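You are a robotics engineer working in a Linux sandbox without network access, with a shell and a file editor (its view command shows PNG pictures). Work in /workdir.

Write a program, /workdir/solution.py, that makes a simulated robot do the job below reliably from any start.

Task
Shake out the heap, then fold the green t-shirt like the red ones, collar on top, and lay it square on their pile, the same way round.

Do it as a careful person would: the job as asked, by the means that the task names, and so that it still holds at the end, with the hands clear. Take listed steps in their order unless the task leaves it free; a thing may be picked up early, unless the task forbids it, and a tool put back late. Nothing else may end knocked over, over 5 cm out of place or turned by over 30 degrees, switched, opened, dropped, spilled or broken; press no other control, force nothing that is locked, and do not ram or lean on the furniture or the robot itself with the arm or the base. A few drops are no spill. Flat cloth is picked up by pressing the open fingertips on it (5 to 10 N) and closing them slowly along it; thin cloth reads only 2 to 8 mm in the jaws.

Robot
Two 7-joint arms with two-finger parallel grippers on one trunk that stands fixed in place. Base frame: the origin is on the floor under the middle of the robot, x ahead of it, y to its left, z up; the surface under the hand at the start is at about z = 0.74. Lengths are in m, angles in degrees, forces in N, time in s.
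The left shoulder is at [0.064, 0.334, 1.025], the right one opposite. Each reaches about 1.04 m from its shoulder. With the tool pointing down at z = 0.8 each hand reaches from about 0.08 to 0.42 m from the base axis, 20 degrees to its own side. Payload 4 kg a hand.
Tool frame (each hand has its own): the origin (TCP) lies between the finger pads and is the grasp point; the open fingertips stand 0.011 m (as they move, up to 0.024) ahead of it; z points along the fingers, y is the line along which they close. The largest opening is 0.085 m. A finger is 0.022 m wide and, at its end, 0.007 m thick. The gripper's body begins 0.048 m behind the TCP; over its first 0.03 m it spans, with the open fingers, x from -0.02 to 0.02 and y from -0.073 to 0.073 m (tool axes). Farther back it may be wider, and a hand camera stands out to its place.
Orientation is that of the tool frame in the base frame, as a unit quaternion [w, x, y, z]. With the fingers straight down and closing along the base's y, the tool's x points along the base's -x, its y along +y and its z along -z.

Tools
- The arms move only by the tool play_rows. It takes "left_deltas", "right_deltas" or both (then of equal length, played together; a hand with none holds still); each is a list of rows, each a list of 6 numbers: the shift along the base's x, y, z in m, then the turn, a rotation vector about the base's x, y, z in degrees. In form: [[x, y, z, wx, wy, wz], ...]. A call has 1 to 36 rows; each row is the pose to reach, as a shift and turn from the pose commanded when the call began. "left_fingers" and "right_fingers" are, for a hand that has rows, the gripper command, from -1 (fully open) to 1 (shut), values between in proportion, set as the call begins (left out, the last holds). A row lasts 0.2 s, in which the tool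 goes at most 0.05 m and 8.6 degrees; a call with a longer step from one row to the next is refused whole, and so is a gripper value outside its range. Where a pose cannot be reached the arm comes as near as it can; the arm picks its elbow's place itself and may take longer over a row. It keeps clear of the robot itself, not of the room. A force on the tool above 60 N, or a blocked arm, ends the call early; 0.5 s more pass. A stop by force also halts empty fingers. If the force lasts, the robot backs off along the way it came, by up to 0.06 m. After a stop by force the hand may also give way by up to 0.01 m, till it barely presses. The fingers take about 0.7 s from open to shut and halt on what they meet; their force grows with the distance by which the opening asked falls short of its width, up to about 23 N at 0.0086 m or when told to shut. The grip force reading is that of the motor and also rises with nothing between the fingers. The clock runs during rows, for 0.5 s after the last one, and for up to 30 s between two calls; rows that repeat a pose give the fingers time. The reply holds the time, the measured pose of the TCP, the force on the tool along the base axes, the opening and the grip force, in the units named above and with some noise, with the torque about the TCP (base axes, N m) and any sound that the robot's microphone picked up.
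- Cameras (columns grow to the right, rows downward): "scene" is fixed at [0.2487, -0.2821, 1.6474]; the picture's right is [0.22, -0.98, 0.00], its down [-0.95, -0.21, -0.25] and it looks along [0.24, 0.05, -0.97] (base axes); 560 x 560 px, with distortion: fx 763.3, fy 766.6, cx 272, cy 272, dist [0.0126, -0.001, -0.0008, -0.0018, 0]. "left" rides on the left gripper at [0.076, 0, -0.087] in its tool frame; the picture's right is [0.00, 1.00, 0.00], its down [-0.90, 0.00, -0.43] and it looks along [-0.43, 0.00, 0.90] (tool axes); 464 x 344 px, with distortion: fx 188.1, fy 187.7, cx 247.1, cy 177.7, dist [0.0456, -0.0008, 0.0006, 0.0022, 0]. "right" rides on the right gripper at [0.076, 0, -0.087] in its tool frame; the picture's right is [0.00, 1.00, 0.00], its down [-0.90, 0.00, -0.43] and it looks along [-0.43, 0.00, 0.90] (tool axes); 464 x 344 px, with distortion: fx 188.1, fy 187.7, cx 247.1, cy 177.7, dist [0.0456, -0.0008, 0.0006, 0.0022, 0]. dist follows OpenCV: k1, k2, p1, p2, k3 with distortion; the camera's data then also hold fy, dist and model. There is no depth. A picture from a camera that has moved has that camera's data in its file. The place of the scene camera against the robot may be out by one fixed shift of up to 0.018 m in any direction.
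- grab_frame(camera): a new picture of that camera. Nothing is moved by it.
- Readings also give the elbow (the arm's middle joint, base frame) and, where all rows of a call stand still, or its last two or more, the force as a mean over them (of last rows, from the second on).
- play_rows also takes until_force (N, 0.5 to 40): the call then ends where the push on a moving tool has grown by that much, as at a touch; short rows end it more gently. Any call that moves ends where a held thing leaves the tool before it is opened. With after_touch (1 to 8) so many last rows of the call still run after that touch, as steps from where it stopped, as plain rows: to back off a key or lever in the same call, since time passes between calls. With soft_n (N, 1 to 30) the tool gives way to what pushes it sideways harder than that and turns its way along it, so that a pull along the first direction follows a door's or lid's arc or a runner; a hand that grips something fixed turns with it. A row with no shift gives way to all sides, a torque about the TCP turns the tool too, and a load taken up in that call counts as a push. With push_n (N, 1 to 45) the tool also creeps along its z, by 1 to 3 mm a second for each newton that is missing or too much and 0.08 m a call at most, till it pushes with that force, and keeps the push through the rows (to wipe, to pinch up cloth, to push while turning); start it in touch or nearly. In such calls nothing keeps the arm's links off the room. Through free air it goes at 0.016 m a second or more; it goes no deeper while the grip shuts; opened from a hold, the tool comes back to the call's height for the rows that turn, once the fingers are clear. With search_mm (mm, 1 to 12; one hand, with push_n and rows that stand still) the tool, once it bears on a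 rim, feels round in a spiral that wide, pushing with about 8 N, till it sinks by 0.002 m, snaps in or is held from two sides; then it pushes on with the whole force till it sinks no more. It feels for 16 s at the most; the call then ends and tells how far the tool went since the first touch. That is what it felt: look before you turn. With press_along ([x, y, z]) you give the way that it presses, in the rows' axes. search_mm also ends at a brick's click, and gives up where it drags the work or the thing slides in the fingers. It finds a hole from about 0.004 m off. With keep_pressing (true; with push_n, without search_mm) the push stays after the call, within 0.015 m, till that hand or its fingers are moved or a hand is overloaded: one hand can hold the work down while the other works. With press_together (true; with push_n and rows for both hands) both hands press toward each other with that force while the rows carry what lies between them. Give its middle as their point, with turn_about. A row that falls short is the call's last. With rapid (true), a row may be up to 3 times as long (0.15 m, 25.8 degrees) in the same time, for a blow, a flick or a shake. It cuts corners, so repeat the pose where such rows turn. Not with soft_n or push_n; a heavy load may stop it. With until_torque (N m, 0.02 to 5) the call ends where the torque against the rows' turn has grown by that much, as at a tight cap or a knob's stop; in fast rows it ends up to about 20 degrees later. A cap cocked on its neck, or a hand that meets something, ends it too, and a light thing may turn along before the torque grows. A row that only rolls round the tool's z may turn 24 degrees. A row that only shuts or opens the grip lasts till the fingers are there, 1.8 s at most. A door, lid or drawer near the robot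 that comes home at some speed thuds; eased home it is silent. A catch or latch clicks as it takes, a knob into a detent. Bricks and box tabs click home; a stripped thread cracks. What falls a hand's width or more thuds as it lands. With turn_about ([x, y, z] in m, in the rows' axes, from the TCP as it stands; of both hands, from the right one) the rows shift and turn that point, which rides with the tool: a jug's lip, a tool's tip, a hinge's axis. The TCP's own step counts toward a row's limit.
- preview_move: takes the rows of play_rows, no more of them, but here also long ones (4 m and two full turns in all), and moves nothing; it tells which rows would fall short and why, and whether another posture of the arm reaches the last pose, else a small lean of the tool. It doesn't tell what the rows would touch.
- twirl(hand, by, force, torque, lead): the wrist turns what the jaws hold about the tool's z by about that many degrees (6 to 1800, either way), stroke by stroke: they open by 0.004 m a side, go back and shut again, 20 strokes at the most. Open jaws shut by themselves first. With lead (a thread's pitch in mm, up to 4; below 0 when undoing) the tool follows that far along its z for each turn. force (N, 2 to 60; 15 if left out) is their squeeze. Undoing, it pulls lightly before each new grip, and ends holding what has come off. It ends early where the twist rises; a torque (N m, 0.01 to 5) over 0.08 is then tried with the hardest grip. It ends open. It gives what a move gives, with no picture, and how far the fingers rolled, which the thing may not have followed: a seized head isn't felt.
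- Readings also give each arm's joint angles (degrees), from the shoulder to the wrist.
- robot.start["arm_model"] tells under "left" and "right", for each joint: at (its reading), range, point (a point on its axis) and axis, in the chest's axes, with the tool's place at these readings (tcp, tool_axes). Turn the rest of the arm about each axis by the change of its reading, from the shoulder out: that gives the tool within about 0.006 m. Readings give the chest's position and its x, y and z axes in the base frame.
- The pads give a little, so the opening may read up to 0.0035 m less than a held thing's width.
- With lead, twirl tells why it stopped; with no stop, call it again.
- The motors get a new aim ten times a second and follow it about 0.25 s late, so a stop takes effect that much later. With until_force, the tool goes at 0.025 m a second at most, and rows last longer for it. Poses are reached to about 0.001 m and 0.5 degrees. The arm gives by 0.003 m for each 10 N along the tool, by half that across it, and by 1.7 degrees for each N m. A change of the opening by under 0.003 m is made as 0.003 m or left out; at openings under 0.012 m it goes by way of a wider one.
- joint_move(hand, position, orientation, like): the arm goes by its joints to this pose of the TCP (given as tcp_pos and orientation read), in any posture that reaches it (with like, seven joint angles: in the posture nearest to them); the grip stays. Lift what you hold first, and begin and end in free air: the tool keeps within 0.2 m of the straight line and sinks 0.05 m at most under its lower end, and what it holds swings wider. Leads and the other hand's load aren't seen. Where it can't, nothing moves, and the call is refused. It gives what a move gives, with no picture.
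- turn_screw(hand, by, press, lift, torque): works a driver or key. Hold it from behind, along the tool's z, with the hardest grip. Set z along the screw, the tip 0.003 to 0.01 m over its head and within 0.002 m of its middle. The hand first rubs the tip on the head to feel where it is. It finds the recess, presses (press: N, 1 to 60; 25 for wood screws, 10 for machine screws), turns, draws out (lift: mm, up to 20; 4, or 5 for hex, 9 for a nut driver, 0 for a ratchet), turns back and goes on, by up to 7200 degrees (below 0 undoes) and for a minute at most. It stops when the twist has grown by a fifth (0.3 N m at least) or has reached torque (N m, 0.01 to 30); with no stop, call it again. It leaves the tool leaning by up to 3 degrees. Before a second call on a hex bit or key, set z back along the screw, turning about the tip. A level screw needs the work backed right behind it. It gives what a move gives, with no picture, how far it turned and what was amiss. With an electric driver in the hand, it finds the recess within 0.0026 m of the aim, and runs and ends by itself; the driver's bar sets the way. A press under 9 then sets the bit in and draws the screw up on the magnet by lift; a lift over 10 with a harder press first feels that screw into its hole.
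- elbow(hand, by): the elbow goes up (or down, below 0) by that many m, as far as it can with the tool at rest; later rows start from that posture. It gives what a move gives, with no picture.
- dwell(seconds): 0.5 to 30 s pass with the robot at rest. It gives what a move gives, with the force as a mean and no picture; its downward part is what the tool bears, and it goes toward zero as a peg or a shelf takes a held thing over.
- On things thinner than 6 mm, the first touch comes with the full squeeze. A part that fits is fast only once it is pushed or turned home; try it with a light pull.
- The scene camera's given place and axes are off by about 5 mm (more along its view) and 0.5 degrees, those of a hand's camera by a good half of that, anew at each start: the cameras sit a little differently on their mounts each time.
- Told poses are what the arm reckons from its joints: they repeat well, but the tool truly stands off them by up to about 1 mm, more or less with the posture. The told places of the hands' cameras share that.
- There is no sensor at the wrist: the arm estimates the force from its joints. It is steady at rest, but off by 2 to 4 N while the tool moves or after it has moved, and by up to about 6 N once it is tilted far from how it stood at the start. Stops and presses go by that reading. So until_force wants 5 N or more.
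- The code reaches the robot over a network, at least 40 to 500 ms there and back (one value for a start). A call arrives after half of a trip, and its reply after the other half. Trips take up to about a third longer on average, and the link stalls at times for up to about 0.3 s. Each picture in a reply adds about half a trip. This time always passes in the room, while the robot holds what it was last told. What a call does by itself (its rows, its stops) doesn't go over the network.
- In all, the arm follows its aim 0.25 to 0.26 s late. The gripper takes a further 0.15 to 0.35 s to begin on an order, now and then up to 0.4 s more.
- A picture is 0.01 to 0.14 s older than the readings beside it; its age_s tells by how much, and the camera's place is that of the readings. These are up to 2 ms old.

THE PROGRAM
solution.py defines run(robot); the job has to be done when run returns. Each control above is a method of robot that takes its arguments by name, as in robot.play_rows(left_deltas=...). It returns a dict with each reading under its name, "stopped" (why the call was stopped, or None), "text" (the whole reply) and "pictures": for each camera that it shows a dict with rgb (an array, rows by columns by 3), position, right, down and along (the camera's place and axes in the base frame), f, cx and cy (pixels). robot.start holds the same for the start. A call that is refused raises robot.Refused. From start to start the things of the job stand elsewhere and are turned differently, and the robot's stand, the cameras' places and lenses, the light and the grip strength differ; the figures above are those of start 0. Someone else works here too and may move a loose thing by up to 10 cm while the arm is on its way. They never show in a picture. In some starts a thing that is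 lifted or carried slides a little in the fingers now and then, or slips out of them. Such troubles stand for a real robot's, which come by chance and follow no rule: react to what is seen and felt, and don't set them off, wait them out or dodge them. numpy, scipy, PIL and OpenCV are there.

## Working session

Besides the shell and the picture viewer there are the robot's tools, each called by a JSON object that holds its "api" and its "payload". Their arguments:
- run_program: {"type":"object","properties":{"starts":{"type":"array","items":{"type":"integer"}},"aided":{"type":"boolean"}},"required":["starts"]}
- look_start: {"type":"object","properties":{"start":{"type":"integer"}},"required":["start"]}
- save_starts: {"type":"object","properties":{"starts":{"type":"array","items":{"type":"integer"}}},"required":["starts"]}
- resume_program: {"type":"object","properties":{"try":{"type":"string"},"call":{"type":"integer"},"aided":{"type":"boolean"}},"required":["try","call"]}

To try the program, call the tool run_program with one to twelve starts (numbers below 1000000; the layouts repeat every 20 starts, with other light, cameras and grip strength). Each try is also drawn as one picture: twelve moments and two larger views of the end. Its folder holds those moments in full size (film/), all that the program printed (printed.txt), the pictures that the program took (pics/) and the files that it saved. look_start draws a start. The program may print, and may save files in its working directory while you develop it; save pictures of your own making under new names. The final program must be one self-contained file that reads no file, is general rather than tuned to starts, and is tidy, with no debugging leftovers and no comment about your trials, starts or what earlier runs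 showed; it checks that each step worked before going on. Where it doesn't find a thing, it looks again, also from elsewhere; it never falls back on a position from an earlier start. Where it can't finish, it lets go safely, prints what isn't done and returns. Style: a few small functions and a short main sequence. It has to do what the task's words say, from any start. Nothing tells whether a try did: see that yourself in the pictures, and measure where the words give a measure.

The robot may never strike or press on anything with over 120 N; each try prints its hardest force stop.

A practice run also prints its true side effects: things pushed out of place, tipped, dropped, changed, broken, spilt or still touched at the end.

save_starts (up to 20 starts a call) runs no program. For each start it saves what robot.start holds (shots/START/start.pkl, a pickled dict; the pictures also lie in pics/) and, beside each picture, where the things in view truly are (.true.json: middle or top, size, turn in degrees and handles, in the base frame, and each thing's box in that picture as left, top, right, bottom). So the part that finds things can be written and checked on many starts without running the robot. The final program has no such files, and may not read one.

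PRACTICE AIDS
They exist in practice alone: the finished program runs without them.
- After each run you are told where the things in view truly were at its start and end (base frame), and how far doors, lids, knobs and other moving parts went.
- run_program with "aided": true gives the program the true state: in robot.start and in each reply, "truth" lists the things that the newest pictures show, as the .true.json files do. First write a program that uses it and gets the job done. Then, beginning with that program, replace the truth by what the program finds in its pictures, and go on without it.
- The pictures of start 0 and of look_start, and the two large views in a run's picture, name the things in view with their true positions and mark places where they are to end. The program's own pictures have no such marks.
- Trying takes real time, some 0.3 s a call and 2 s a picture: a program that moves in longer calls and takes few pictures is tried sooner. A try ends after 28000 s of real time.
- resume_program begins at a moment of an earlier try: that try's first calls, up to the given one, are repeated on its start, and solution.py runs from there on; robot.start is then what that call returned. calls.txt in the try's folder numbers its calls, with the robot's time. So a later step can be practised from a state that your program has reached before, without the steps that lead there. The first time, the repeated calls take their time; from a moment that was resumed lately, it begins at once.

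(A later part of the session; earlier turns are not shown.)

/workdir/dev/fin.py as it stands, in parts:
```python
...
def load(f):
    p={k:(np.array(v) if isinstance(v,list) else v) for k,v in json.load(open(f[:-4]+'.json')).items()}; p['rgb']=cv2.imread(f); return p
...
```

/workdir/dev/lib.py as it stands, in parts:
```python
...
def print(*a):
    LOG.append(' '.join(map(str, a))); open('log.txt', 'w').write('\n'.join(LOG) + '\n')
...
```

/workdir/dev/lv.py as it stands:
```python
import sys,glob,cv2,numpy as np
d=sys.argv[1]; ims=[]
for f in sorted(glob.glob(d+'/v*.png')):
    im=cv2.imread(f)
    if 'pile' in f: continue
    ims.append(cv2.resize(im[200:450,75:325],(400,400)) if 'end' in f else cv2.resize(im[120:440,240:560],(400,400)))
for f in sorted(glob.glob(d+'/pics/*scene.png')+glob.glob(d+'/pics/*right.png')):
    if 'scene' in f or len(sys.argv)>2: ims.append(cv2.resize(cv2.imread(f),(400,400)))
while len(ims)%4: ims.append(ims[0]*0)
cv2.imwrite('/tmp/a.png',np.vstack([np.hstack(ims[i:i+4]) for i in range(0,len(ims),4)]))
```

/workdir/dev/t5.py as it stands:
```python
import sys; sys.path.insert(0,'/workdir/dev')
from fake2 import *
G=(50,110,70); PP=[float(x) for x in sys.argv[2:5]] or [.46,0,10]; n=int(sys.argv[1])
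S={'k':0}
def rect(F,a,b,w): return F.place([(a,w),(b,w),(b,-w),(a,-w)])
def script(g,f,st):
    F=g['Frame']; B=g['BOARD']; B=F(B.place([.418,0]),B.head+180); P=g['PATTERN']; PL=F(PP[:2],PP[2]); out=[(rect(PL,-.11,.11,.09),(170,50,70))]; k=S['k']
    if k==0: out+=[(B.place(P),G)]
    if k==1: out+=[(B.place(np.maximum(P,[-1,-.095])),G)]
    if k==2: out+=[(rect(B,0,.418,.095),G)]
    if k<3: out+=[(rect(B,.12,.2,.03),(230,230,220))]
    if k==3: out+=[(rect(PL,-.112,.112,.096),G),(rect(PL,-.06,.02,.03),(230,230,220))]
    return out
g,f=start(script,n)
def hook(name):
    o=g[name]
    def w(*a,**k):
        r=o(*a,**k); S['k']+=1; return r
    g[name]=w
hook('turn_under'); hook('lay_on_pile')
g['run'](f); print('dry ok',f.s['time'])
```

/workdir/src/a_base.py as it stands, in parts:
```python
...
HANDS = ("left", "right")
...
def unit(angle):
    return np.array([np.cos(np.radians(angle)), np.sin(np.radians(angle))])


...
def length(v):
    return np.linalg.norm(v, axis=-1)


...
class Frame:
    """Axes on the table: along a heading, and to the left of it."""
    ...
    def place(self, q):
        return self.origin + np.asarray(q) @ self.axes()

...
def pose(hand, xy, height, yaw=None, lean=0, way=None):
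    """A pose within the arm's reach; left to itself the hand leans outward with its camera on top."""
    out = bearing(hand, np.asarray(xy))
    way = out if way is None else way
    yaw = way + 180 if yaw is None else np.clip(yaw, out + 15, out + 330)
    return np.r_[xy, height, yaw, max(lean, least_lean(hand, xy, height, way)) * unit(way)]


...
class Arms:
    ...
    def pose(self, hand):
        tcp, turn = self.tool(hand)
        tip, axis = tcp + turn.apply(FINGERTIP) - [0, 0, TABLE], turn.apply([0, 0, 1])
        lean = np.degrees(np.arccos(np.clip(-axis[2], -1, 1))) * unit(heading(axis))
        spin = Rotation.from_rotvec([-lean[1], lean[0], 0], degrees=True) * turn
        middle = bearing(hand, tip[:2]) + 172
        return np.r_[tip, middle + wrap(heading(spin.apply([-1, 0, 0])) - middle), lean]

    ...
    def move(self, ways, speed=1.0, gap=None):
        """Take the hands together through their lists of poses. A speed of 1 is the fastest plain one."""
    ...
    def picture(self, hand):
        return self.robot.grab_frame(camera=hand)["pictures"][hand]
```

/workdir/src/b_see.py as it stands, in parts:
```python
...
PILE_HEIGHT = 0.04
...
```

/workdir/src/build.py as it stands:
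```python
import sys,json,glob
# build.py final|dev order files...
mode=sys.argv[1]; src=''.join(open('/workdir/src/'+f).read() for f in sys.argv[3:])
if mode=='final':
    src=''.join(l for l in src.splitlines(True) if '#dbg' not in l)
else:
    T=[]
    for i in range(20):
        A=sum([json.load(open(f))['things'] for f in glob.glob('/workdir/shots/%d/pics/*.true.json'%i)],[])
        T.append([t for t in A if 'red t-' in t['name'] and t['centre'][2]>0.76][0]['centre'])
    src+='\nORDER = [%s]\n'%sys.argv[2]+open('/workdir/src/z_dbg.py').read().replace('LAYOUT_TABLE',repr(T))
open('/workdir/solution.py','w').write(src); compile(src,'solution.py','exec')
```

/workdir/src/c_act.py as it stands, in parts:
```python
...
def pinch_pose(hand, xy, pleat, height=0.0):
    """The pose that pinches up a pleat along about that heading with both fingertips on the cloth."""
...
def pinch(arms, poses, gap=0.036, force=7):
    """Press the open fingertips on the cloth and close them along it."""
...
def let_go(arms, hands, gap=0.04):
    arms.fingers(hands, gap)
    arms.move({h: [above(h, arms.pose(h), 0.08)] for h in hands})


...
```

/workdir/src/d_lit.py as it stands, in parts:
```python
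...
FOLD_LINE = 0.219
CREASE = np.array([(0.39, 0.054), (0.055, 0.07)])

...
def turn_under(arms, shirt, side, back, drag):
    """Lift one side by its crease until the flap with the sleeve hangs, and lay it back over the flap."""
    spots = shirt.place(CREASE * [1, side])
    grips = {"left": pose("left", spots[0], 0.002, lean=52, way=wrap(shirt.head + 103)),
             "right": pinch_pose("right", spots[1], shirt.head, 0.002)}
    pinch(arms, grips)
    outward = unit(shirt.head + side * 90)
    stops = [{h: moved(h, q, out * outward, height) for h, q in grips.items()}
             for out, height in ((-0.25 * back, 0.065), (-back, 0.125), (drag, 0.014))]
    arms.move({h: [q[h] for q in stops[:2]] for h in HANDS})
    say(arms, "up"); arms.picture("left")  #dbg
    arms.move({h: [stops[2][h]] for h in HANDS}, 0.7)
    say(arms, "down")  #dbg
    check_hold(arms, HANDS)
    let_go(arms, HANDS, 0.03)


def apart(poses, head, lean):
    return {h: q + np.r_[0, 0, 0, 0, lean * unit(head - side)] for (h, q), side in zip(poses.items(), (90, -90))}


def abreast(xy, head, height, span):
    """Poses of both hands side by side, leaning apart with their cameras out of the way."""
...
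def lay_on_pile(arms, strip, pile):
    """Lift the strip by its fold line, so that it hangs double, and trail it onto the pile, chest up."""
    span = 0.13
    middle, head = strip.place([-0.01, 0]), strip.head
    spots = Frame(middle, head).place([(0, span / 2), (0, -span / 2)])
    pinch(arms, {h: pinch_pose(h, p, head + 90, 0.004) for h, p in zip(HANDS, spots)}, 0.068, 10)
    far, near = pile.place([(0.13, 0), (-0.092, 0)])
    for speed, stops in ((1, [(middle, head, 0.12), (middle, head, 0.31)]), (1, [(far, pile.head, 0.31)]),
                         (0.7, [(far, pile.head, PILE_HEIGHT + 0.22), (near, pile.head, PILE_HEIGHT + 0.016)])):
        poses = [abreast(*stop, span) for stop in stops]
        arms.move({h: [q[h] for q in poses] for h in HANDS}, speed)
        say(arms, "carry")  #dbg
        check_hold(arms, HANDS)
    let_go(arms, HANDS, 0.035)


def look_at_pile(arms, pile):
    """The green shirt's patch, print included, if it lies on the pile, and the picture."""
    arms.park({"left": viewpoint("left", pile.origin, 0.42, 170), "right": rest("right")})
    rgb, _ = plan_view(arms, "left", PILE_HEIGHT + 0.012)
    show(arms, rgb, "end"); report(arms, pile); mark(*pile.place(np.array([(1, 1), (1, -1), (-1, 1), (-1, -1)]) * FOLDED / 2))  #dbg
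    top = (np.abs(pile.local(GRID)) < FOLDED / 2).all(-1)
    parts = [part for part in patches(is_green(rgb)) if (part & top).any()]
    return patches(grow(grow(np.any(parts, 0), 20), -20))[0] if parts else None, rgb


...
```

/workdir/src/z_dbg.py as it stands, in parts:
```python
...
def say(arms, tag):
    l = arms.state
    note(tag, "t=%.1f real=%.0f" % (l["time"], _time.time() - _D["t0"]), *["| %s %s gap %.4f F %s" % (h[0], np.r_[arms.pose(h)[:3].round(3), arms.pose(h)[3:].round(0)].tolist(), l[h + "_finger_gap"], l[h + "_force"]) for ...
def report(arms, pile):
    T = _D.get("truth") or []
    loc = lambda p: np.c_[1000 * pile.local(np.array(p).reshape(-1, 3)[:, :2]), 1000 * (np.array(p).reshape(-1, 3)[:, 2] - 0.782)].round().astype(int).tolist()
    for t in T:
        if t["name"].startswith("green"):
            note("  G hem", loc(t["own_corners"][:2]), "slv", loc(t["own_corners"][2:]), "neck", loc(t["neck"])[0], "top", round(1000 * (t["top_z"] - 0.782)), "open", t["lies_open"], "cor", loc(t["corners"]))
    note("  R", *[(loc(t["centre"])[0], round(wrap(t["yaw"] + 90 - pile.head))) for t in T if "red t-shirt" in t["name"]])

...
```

View /tmp/a.png

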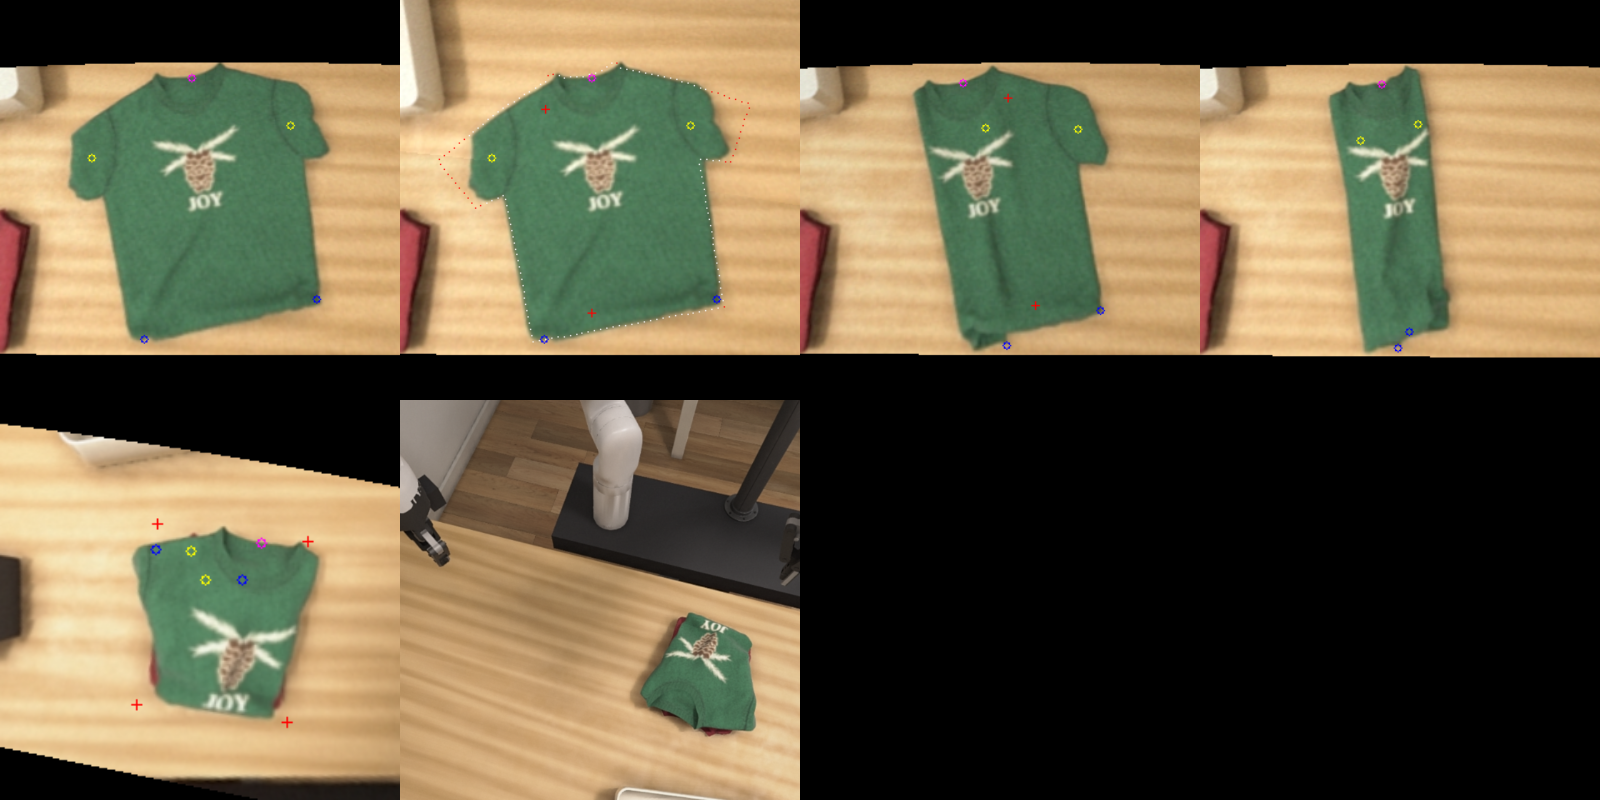

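```bash
cd /workdir/src; python - <<'E'
s=open('d_lit.py').read()
s=s.replace("[(0.39, 0.054), (0.055, 0.07)]","[(0.39, 0.064), (0.06, 0.088)]")
s=s.replace("span = 0.13","span = 0.118")
s=s.replace("0.068, 10)","0.06, 8)")
s=s.replace("spots = Frame(middle, head).place([(0, span / 2), (0, -span / 2)])","spots = Frame(middle, head).place([(0, span / 2 - 0.004), (0, -span / 2)])")
open('d_lit.py','w').write(s)
E
python build.py dev 0 a_base.py b_see.py c_act.py d_lit.py; cd /tmp/dry; python /workdir/dev/t5.py 4
```

```text
dry ok 47.45
```

{"api": "resume_program", "payload": {"try": "026_start97", "call": 35, "aided": true}}

```text
start 97: the program ran to its end; ended at 189 s after 44 calls; force stops 0; side effects: none; picture: runs/031_start97/film.png
truly, at the start (base frame, m): green t-shirt middle [0.492, -0.352, 0.77], its own corners (two of the hem, then the upper outer ends) [[0.562, -0.344, 0.742], [0.507, -0.351, 0.741], [0.455, -0.251, 0.741], [0.551, -0.428, 0.741]], the middle of its top edge [0.405, -0.326, 0.744], 20% lying open; folded red t-shirt middle [0.419, -0.03, 0.771], turned -97.0 degrees; folded red t-shirt middle [0.429, -0.034, 0.75], turned -99.0 degrees; address label middle [0.408, 0.31, 0.815], turned -90.0 degrees; label feeder middle [0.451, 0.31, 0.777], turned -90.0 degrees
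truly, at the end (base frame, m): green t-shirt middle [0.408, -0.036, 0.795], its own corners (two of the hem, then the upper outer ends) [[0.493, 0.037, 0.809], [0.495, -0.086, 0.795], [0.479, -0.045, 0.788], [0.454, -0.027, 0.791]], the middle of its top edge [0.514, -0.053, 0.784], 29% lying open; folded red t-shirt middle [0.419, -0.03, 0.771], turned -97.0 degrees; folded red t-shirt middle [0.429, -0.034, 0.75], turned -99.0 degrees
truly, parts that move: red mailer right inner wall turns from 90 (shut) to 0 (open) degrees: 0 at the start, 0 to 0 on the way, 0 at the end; red mailer right wall top turns from 90 (shut) to 0 (open) degrees: 0 at the start, 0 to 0 on the way, 0 at the end; red mailer right outer wall turns from 90 (shut) to 0 (open) degrees: -0 at the start, -0 to -0 on the way, -0 at the end; red mailer right back ear turns from 90 (shut) to 0 (open) degrees: 0 at the start, 0 to 0 on the way, 0 at the end; red mailer right lid wing turns from 90 (shut) to 0 (open) degrees: 0 at the start, 0 to 0 on the way, 0 at the end
```

```bash
cd /workdir/runs/031_start97; grep -v '^   truth\|reset\|^view' log.txt | cut -c1-170; python /workdir/dev/lv.py .
```

```text
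layout 17
pressed t=108.1 real=44 | l [0.358, -0.38, 0.011, 114.0, 21.0, -49.0] gap 0.0365 F [-0.1, 2.6, 6.8] | r [0.679, -0.294, 0.001, 190.0, 0.0, 0.0] gap 0.0368 F [-0.9, 2.4, 7
shut t=114.0 real=104 | l [0.357, -0.382, 0.012, 113.0, 21.0, -49.0] gap 0.0064 F [0.0, 0.2, 6.5] | r [0.679, -0.294, 0.003, 190.0, 0.0, -0.0] gap 0.0049 F [-0.1, 2.9, 7.
up t=116.5 real=123 | l [0.385, -0.52, 0.114, 114.0, 20.0, -47.0] gap 0.0023 F [1.4, 1.3, -4.4] | r [0.704, -0.441, 0.119, 190.0, -0.0, 0.0] gap 0.0049 F [0.2, 2.1, 0.7] 
down t=119.7 real=141 | l [0.354, -0.353, 0.014, 113.0, 21.0, -48.0] gap 0.0023 F [1.5, -0.2, -2.5] | r [0.673, -0.272, 0.014, 190.0, 0.0, 0.0] gap 0.0049 F [-0.4, 1.6, 1
after 1 [array([-126.,  136.]), array([-128.,  166.]), array([-122.,  123.]), array([-115.,  121.]), array([-112.,  119.])]
pressed t=137.0 real=185 | l [0.375, -0.471, 0.01, 113.0, 21.0, -48.0] gap 0.0368 F [-1.8, 3.1, 6.2] | r [0.704, -0.433, 0.001, 190.0, 0.0, -0.0] gap 0.0360 F [-2.8, 1.5,
shut t=138.5 real=197 | l [0.376, -0.472, 0.01, 114.0, 21.0, -49.0] gap 0.0041 F [-0.6, 2.0, 6.8] | r [0.705, -0.433, 0.002, 190.0, 0.0, -0.0] gap 0.0032 F [0.3, 1.5, 6.6
  move ['left', 'right'] speed 1.0 miss 0.013 None [[65.3, 44.5, -1.8, 102.0, -2.4, -17.2, 3.6], [-8.9, 53.3, -26.8, 57.3, 21.8, 74.4, -3.7]] 
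up t=140.9 real=213 | l [0.348, -0.337, 0.113, 113.0, 20.0, -47.0] gap 0.0041 F [2.6, 1.2, -5.8] | r [0.678, -0.306, 0.12, 191.0, -1.0, 0.0] gap 0.0032 F [-0.3, 2.0, 0.1]
down t=144.0 real=233 | l [0.377, -0.479, 0.014, 113.0, 20.0, -48.0] gap 0.0041 F [0.1, 0.9, -1.7] | r [0.706, -0.444, 0.015, 190.0, 0.0, -0.0] gap 0.0032 F [-0.8, 1.3, 1
after 2 [array([-79., 108.]), array([-79., 106.]), array([-76.,  99.]), array([-76.,  94.]), array([-79.,  95.])]
pile [ 0.422 -0.028] -6.115501403808594
pressed t=164.3 real=289 | l [0.512, -0.337, 0.002, 104.0, 6.0, -25.0] gap 0.0603 F [-0.2, 2.1, 7.2] | r [0.531, -0.448, -0.001, 100.0, -0.0, 0.0] gap 0.0609 F [-2.6, 1.5
shut t=167.5 real=326 | l [0.511, -0.339, 0.007, 104.0, 6.0, -25.0] gap 0.0072 F [-0.7, 0.8, 8.4] | r [0.532, -0.448, 0.005, 101.0, 0.0, 0.0] gap 0.0072 F [0.6, 3.7, 8.7]
  move ['left', 'right'] speed 1 miss 0.012 None [[46.0, 46.3, -5.1, 46.4, -18.0, 55.6, 36.8], [-12.9, 24.3, 1.9, 71.1, -0.6, 84.9, -64.9]] 
carry t=169.8 real=357 | l [0.51, -0.329, 0.298, 101.0, 7.0, -37.0] gap 0.0067 F [0.9, -0.4, -4.0] | r [0.53, -0.448, 0.305, 100.0, -0.0, -0.0] gap 0.0067 F [0.2, 2.8, 0.
carry t=172.9 real=379 | l [0.557, 0.016, 0.31, 84.0, -3.0, -26.0] gap 0.0067 F [-0.1, 0.6, -0.9] | r [0.545, -0.101, 0.31, 84.0, -0.0, -0.0] gap 0.0067 F [0.6, 0.8, 0.3]
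carry t=176.8 real=416 | l [0.337, 0.041, 0.056, 84.0, -3.0, -26.0] gap 0.0067 F [0.6, -0.9, 0.0] | r [0.324, -0.077, 0.057, 84.0, 0.0, 0.0] gap 0.0067 F [0.4, 2.4, 0.9] 
  G hem [[64, 72, 27], [79, -50, 13]] slv [[59, -11, 6], [32, 4, 9]] neck [94, -15, 2] top 37 open 0.29 cor [[-112, -85, 8], [75, -128, 3], [78, 94, 8], [-101, 93, 20]]
  R ([-3, -2, -11], -1) ([8, -5, -32], -3)
result [-4. 27. -9.  3.]
```

View /tmp/a.png

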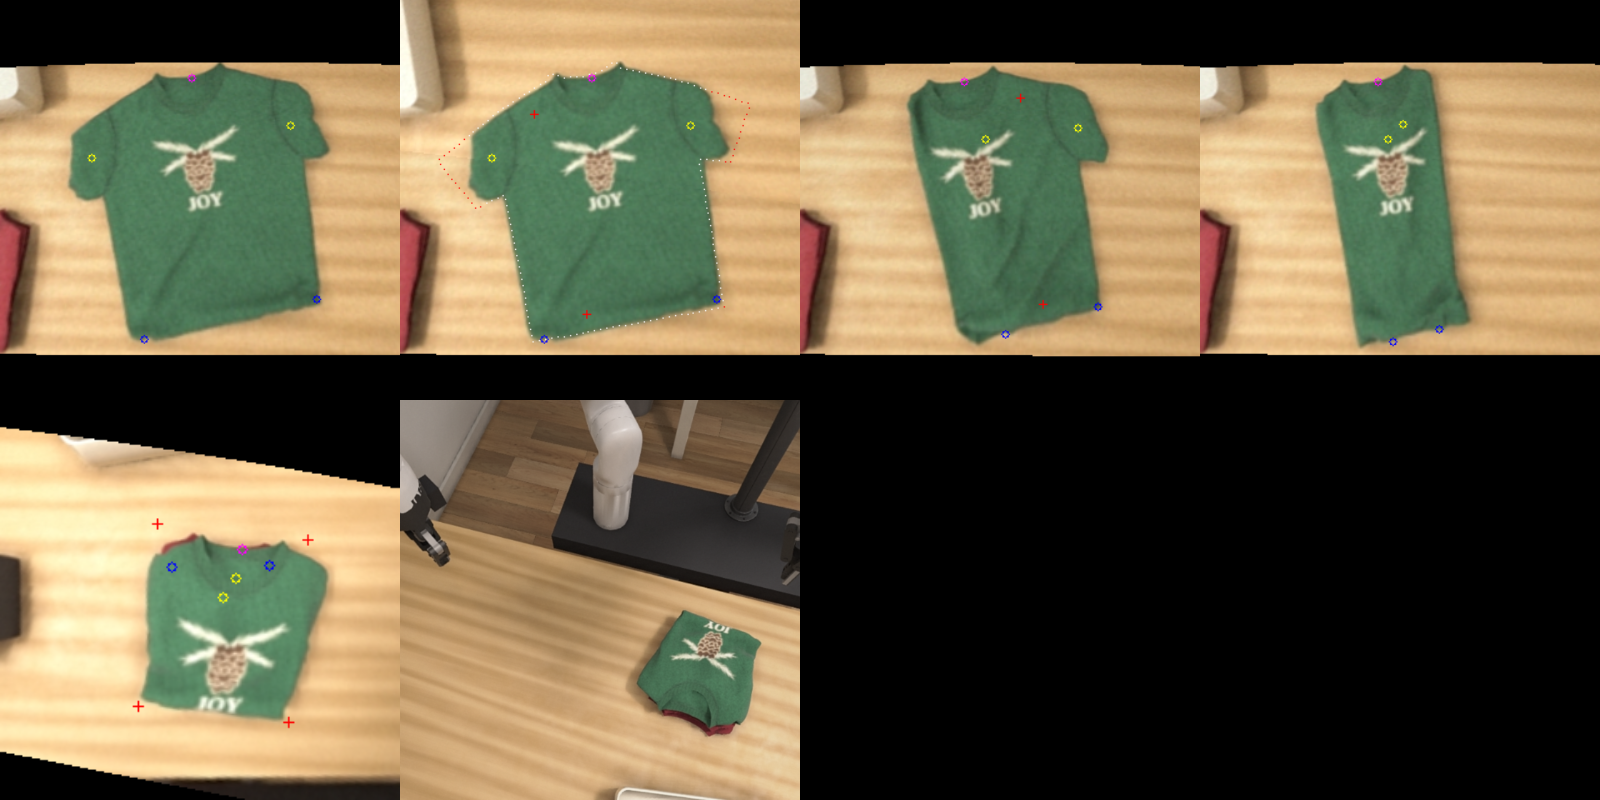

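```bash
cd /workdir/src; python - <<'E'
s=open('d_lit.py').read()
s=s.replace("[(0.39, 0.064), (0.06, 0.088)]","[(0.39, 0.068), (0.06, 0.076)]")
a=s.index("def apart("); b=s.index("def look_at_pile")
s=s[:a]+'''def abreast(xy, head, height, span, leans):
    """Poses of both hands side by side, leaning apart, with the pleats along the line between them."""
    left, right = Frame(xy, head).place([(0, span / 2), (0, -span / 2)])
    poses = {"left": pose("left", left, height, head + 90, leans[0], head - 90), "right": pose("right", right, height, head + 90)}
    poses["right"][4:] += leans[1] * unit(head + 90)
    return poses


def lay_on_pile(arms, strip, pile):
    """Lift the strip by its fold line, so that it hangs double, and trail it onto the pile, chest up."""
    span = 0.114
    middle, head = strip.place([-0.01, 0]), strip.head
    spots = Frame(middle, head).place([(0, span / 2 - 0.004), (0, -span / 2)])
    pinch(arms, {h: pinch_pose(h, p, head + 90, 0.004) for h, p in zip(HANDS, spots)}, 0.06, 8)
    lean = length(arms.pose("left")[4:])
    far, near = pile.place([(0.13, 0), (-0.086, 0)])
    def go(stops, speed, span, leans):
        poses = [abreast(*stop, span, leans) for stop in stops]
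        arms.move({h: [q[h] for q in poses] for h in HANDS}, speed)
    go([(middle, head, 0.12), (middle, head, 0.31), (far, pile.head, 0.31)], 1, span, (lean, 0))
    for k, (extra, more) in enumerate(((0, 0), (15, 0), (30, 0), (15, 0.012), (0, 0.012))):
        leans = lean + extra, extra
        if k: go([(far, pile.head, 0.31)], 1, span + more, leans)
        go([(far, pile.head, PILE_HEIGHT + 0.22), (near, pile.head, PILE_HEIGHT + 0.016)], 0.7, span + more, leans)
        say(arms, "laid %d %.3f" % (extra, more)); arms.picture("scene"); report(arms, pile)
    let_go(arms, HANDS, 0.035)


'''+s[b:]
s=s.replace('; arms.picture("left")','')
open('d_lit.py','w').write(s)
E
python build.py dev 0 a_base.py b_see.py c_act.py d_lit.py; cd /tmp/dry; python /workdir/dev/t5.py 4
```

```text
IK left 0.008 end 0.008 [0.36 0.06 0.81] [  46.   73.   62.  142. -106.  117.  175.] ['move', 'go', 'lay_on_pile', 'w']
dry ok 67.30000000000001
```

{"api": "resume_program", "payload": {"try": "026_start97", "call": 35, "aided": true}}

```text
start 97: the program ran to its end; ended at 211 s after 53 calls; force stops 0; side effects: none; picture: runs/032_start97/film.png
truly, at the start (base frame, m): green t-shirt middle [0.492, -0.352, 0.77], its own corners (two of the hem, then the upper outer ends) [[0.562, -0.344, 0.742], [0.507, -0.351, 0.741], [0.455, -0.251, 0.741], [0.551, -0.428, 0.741]], the middle of its top edge [0.405, -0.326, 0.744], 20% lying open; folded red t-shirt middle [0.419, -0.03, 0.771], turned -97.0 degrees; folded red t-shirt middle [0.429, -0.034, 0.75], turned -99.0 degrees; address label middle [0.408, 0.31, 0.815], turned -90.0 degrees; label feeder middle [0.451, 0.31, 0.777], turned -90.0 degrees
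truly, at the end (base frame, m): green t-shirt middle [0.419, -0.029, 0.796], its own corners (two of the hem, then the upper outer ends) [[0.528, 0.035, 0.781], [0.507, -0.064, 0.787], [0.48, -0.062, 0.799], [0.472, -0.036, 0.794]], the middle of its top edge [0.513, -0.044, 0.783], 27% lying open; folded red t-shirt middle [0.418, -0.03, 0.771], turned -96.0 degrees; folded red t-shirt middle [0.429, -0.034, 0.75], turned -99.0 degrees
truly, parts that move: red mailer right inner wall turns from 90 (shut) to 0 (open) degrees: 0 at the start, 0 to 0 on the way, 0 at the end; red mailer right wall top turns from 90 (shut) to 0 (open) degrees: 0 at the start, 0 to 0 on the way, 0 at the end; red mailer right outer wall turns from 90 (shut) to 0 (open) degrees: -0 at the start, -0 to -0 on the way, -0 at the end; red mailer right back ear turns from 90 (shut) to 0 (open) degrees: 0 at the start, 0 to 0 on the way, 0 at the end; red mailer right lid wing turns from 90 (shut) to 0 (open) degrees: 0 at the start, 0 to 0 on the way, 0 at the end
```

```bash
cd /workdir/runs/032_start97; grep -v '^   truth\|reset\|^view\|^pressed\|^up\|^down\|^  R' log.txt | cut -c1-170; python /workdir/dev/lv.py .
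```

```text
layout 17
shut t=107.7 real=34 | l [0.355, -0.378, 0.012, 113.0, 21.0, -49.0] gap 0.0023 F [-1.8, 2.1, 6.8] | r [0.681, -0.306, 0.003, 190.0, 0.0, 0.0] gap 0.0035 F [0.1, 1.5, 7.5]
  move ['left', 'right'] speed 1.0 miss 0.013 None [[74.9, 62.7, 12.4, 57.4, -28.3, 10.4, 17.6], [-20.2, 59.4, -28.9, 44.0, 24.7, 81.1, 10.7]] 
after 1 [array([-116.,  136.]), array([-116.,  166.]), array([-110.,  124.]), array([-109.,  121.]), array([-116.,  119.])]
shut t=134.9 real=135 | l [0.375, -0.478, 0.011, 113.0, 21.0, -49.0] gap 0.0041 F [-0.7, 0.1, 6.7] | r [0.703, -0.421, 0.003, 190.0, 0.0, -0.0] gap 0.0032 F [-2.2, 0.3, 7
  move ['left', 'right'] speed 1.0 miss 0.015 None [[66.5, 44.9, -0.2, 101.1, -1.9, -16.6, 2.1], [-8.6, 52.8, -27.9, 59.0, 22.8, 72.8, -5.8]] 
after 2 [array([-63.,  97.]), array([-64.,  94.]), array([-66.,  88.]), array([-70.,  84.]), array([-76.,  87.])]
pile [ 0.422 -0.028] -6.340187072753906
shut t=167.0 real=272 | l [0.516, -0.338, 0.007, 99.0, 5.0, -27.0] gap 0.0061 F [1.2, -0.6, 8.2] | r [0.532, -0.444, 0.005, 99.0, 0.0, 0.0] gap 0.0075 F [-1.7, 1.8, 8.2] 
  move ['left', 'right'] speed 1 miss 0.012 None [[15.8, 33.1, -3.9, 64.2, -23.8, 78.4, 81.6], [31.4, 32.1, 11.7, 58.5, -6.0, 90.3, -117.6]] 
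laid 0 0.000 t=174.4 real=321 | l [0.344, 0.037, 0.057, 84.0, -3.0, -27.0] gap 0.0055 F [1.4, -0.4, 1.0] | r [0.331, -0.075, 0.056, 83.0, 0.0, -0.0] gap 0.0072 F [0.2, 4.
  G hem [[51, 98, -8], [59, -17, 14]] slv [[41, -14, 9], [21, 15, 16]] neck [93, -6, 1] top 42 open 0.24 cor [[-91, -82, 16], [97, -92, 17], [75, 99, 5], [-88, 80, 4]]
laid 15 0.000 t=180.3 real=367 | l [0.344, 0.038, 0.057, 84.0, -4.0, -42.0] gap 0.0055 F [1.7, -1.9, 0.3] | r [0.332, -0.075, 0.056, 84.0, 2.0, 15.0] gap 0.0075 F [-0.3, 
  G hem [[89, 69, 3], [59, -9, 15]] slv [[42, -5, 16], [20, 22, 16]] neck [91, 1, 1] top 44 open 0.24 cor [[-86, 76, 0], [-90, -82, 18], [103, -77, 11], [75, 105, 15]]
laid 30 0.000 t=187.1 real=429 | l [0.345, 0.038, 0.057, 84.0, -6.0, -57.0] gap 0.0049 F [1.2, -3.1, -0.3] | r [0.332, -0.075, 0.057, 83.0, 4.0, 30.0] gap 0.0072 F [2.3, 
  G hem [[90, 47, 1], [63, -7, 10]] slv [[58, -8, 21], [38, 13, 18]] neck [92, -3, 1] top 44 open 0.23 cor [[-89, -80, 13], [101, -81, 10], [83, 94, 12], [-86, 72, 0]]
laid 15 0.012 t=194.3 real=504 | l [0.348, 0.044, 0.057, 84.0, -4.0, -42.0] gap 0.0049 F [0.0, -3.6, -1.6] | r [0.333, -0.08, 0.056, 84.0, 2.0, 15.0] gap 0.0072 F [3.8, 5
  G hem [[96, 58, 1], [79, -9, 8]] slv [[60, -8, 20], [40, -1, 12]] neck [96, -3, 1] top 40 open 0.24 cor [[-87, -85, 9], [106, -83, 15], [82, 105, 16], [-84, 83, 2]]
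laid 0 0.012 t=200.5 real=567 | l [0.344, 0.044, 0.057, 84.0, -3.0, -27.0] gap 0.0049 F [1.0, -0.1, 1.2] | r [0.33, -0.08, 0.055, 84.0, 0.0, 0.0] gap 0.0075 F [1.0, 3.0, 
  G hem [[97, 74, -1], [87, -26, 7]] slv [[59, -28, 17], [48, -3, 13]] neck [92, -6, 2] top 37 open 0.25 cor [[-90, -85, 15], [89, -103, 15], [87, 103, 9], [-88, 85, 6]]
  G hem [[98, 74, -1], [88, -26, 5]] slv [[61, -27, 17], [50, -2, 12]] neck [92, -6, 1] top 41 open 0.27 cor [[-99, -83, 18], [91, -103, 13], [87, 103, 7], [-95, 78, 21]]
result [-12.  10.  -8.  12.]
```

View /tmp/a.png

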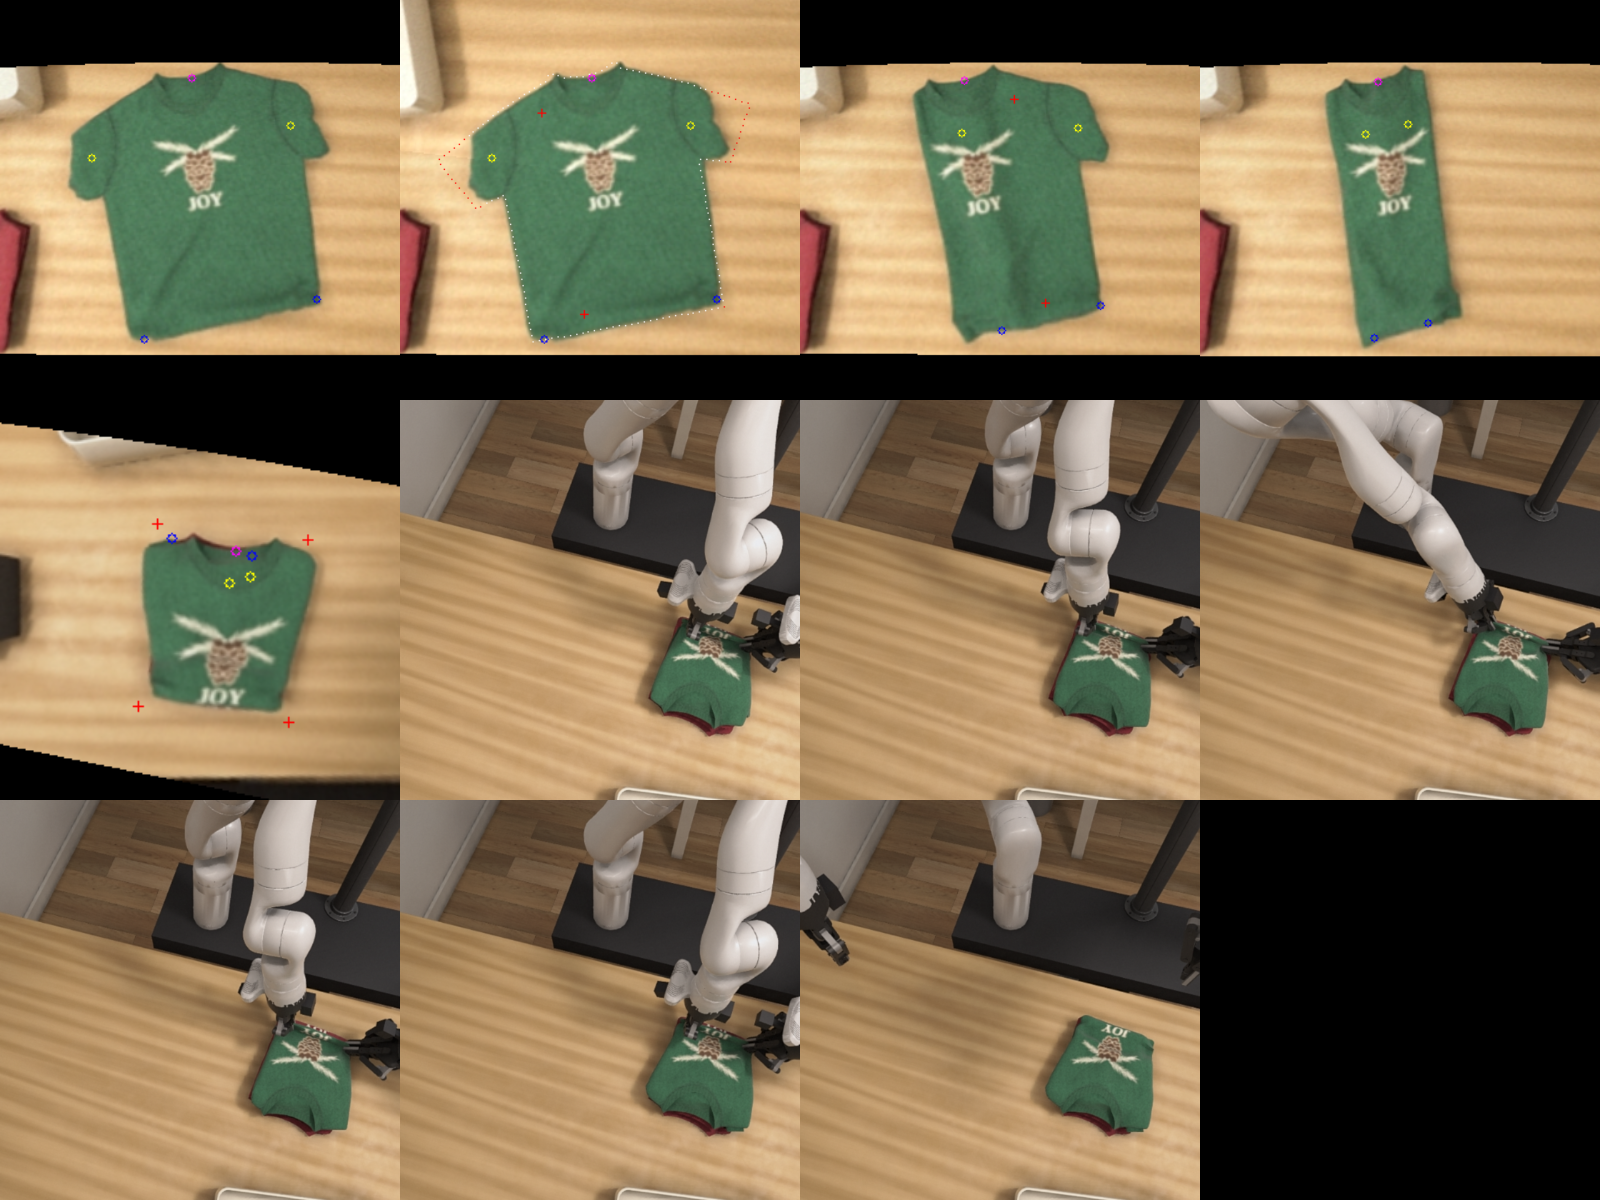

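```bash
cd /workdir; python - <<'E'
import json,glob
for i in range(20):
    A={}
    for f in glob.glob('shots/%d/pics/*.true.json'%i):
        for t in json.load(open(f))['things']: A[t['name']+str(round(t['centre'][2],2))]=t
    red=[t for t in A.values() if 'red t-' in t['name'] and t['centre'][2]>0.76][0]
    near=[(t['name'],t['centre'],t.get('size')) for t in A.values() if 't-shirt' not in t['name'] and t['centre'][1]<0.1]
    print(i,red['centre'][:2],red['yaw']+90,near)
E
cat dev/fin.py | head -50; cat dev/sm.sh; cat dev/ev.py | head -40
```

```text
0 [0.497, -0.013] 7.0 []
1 [0.429, 0.011] 20.0 []
2 [0.489, 0.053] 0.0 [('shirt basket', [0.844, 0.08, 0.782], [0.32, 0.25, 0.085])]
3 [0.46, 0.074] -7.0 []
4 [0.58, -0.047] 28.0 []
5 [0.485, 0.101] 15.0 []
6 [0.493, 0.029] 25.0 []
7 [0.408, 0.059] -6.0 []
8 [0.435, 0.06] -10.0 []
9 [0.377, -0.014] 25.0 [('shirt basket', [0.801, -0.035, 0.782], [0.32, 0.25, 0.085])]
10 [0.465, -0.105] -9.0 []
11 [0.419, -0.084] 21.0 [('shirt basket', [0.83, 0.048, 0.782], [0.32, 0.25, 0.085])]
12 [0.522, 0.028] 1.0 []
13 [0.406, 0.107] 11.0 []
14 [0.447, -0.019] -9.0 []
15 [0.388, -0.062] -8.0 []
16 [0.513, -0.075] 19.0 []
17 [0.419, -0.031] -7.0 [('shirt basket', [0.78, 0.023, 0.782], [0.32, 0.25, 0.085])]
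18 [0.43, -0.078] 30.0 []
19 [0.438, -0.008] 5.0 []
# fin.py end RUN | fin.py seq RUN start : plan views rebuilt from the pictures of a final build
import sys,json,glob,numpy as np,cv2,os
g={}; exec(open('/workdir/src/a_base.py').read().split('class Arms')[0]+''.join(l for l in open('/workdir/src/b_see.py') if '#dbg' not in l),g)
def load(f):
    p={k:(np.array(v) if isinstance(v,list) else v) for k,v in json.load(open(f[:-4]+'.json')).items()}; p['rgb']=cv2.imread(f); return p
def warp(p,P,z):
    u,v=g['project'](p,np.dstack([P,np.full(P.shape[:2],z)])); return cv2.remap(p['rgb'],u.astype(np.float32),v.astype(np.float32),cv2.INTER_CUBIC)
def sheet(ims,n):
    while len(ims)%n: ims.append(np.zeros_like(ims[0]))
    cv2.imwrite('/tmp/a.png',np.vstack([np.hstack(ims[i:i+n]) for i in range(0,len(ims),n)]))
if __name__=='__main__':
  ims=[]
  if sys.argv[1]=='end':
    for d in sorted(glob.glob('runs/%s_start*'%sys.argv[2]),key=lambda d:int(d.split('start')[1])):
        n=int(d.split('start')[1]); T=sum([json.load(open(f))['things'] for f in glob.glob('shots/%d/pics/*.true.json'%(n%20))],[])
        R=[t for t in T if 'red t-' in t['name'] and t['centre'][2]>0.76][0]; c=np.array(R['centre']); F=g['Frame'](c[:2],R['yaw']+90)
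        u,v=np.meshgrid(np.arange(300),np.arange(320)); P=F.place(np.dstack([(160-v)*.001,(150-u)*.001]))
        m=warp(load(sorted(glob.glob(d+'/pics/*_left.png'))[-1]),P,0.792)
        G=g['is_green'](m[...,::-1]); G=g['patches'](g['grow'](g['grow'](G,30),-30)|G)[0]; i,j=np.nonzero(G)
        print(n,'edges near %d far %d right %d left %d'%(i.max()-160-114,160-i.min()-114,j.max()-150-94,150-j.min()-94),'size',np.ptp(i)-229,np.ptp(j)-189)
        cv2.rectangle(m,(150-94,160-114),(150+94,160+114),(255,255,255),1); cv2.putText(m,str(n),(3,14),0,0.5,(255,0,0),1); ims.append(m)
    sheet(ims,4)
  else:
    u,v=np.meshgrid(np.arange(240),np.arange(200)); P=np.dstack([0.92-v*.0037,0.0-u*.0037])
    for n in sys.argv[3].split(','):
      for f in sorted(glob.glob('runs/%s_start%s/pics/*t.png'%(sys.argv[2],n))):
        b=os.path.basename(f)
        if b.startswith('000'): continue
        m=warp(load(f),P,0.743); cv2.putText(m,n+' '+b[:5],(3,14),0,0.5,(255,0,0),1); ims.append(m)
    sheet(ims,int(os.environ.get('COLS',7)))
for d in runs/$1_start*; do echo "== ${d#*start}"; grep -E "^(fit|strip|FAULT|MISHAP|neat|laid|  lower|  move)" $d/log.txt | sed -E 's/^laid.*/SPR/; s/fit m0/m/; s/ o0\.[0-9]*//; s/ spreads / s/; s/\[.*\] (-?[0-9]+)$/h\1/; s/([0-9]\.[0-9]{2})[0-9]+/\1/g; s/ 0\./ ./g; s/top /t/; s/hem /e/; s/up /u/' | cut -c1-70 | paste -sd'|' ; done
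import sys,re,ast,json,numpy as np,glob,cv2
# ev.py run : the last truth of each start in the frame of the pile as it stood at the start, and a sheet of end views
ims=[]
for d in sorted(glob.glob('runs/%s_start*'%sys.argv[1]),key=lambda d:int(d.split('start')[1])):
    n=int(d.split('start')[1]); T=sum([json.load(open(f))['things'] for f in glob.glob('shots/%d/pics/*.true.json'%(n%20))],[])
    R=[t for t in T if 'red t-' in t['name'] and t['centre'][2]>0.76][0]
    L=open(d+'/log.txt').read().splitlines()
    c=np.array(R['centre']); h=np.radians(R['yaw']+90); A=np.array([[np.cos(h),np.sin(h),0],[-np.sin(h),np.cos(h),0],[0,0,1]])
    loc=lambda p:(1000*(np.array(p)-[c[0],c[1],0.782])@A.T).round().astype(int)
    gaps=[ '%.1f'%(1000*float(g)) for l in [l for l in L if l.startswith('up')][-2:] for g in re.findall(r'gap (\S+)',l)]
    print(n,'gaps',*gaps,'res',*[l[7:].replace('.','') for l in L if l.startswith('result')][-3:],'fits',sum(l.startswith('fit') for l in L),[l[:60] for l in L if 'MISHAP' in l or l.startswith('  lower')])
    tr=[l for l in L if l.startswith('   truth')]
    if tr:
        own,neck,op,top,cor=ast.literal_eval('['+re.sub(r'(\]|\d) (?=[\[\d])',r'\1,',tr[-1][9:])+']'); C=loc(cor)[:,:2]; C=sorted(C.tolist(),key=lambda q:(q[0]>0,q[1]))
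        print('    hem',*loc(own[:2])[:,:2].tolist(),'neck',loc(neck).tolist(),'top %d'%(1000*(top-.782)),'cor',*C)
    E=sorted(glob.glob(d+'/raw*_end.png'))
    if E:
        im=cv2.imread(E[-1]); s=0.001; u,v=np.meshgrid(np.arange(280),np.arange(300)); P=c[:2]+np.dstack([(150-v)*s,(140-u)*s])@A[:2,:2]
        m=cv2.remap(im,((0.4-P[...,1])/0.002).astype(np.float32),((1.1-P[...,0])/0.002).astype(np.float32),cv2.INTER_CUBIC)
        cv2.rectangle(m,(140-94,150-114),(140+94,150+114),(255,255,255),1); cv2.putText(m,str(n),(3,14),0,0.5,(255,0,0),1); ims.append(m)
while len(ims)%4: ims.append(np.zeros_like(ims[0]))
cv2.imwrite('/tmp/a.png',np.vstack([np.hstack(ims[i:i+4]) for i in range(0,len(ims),4)]))
```

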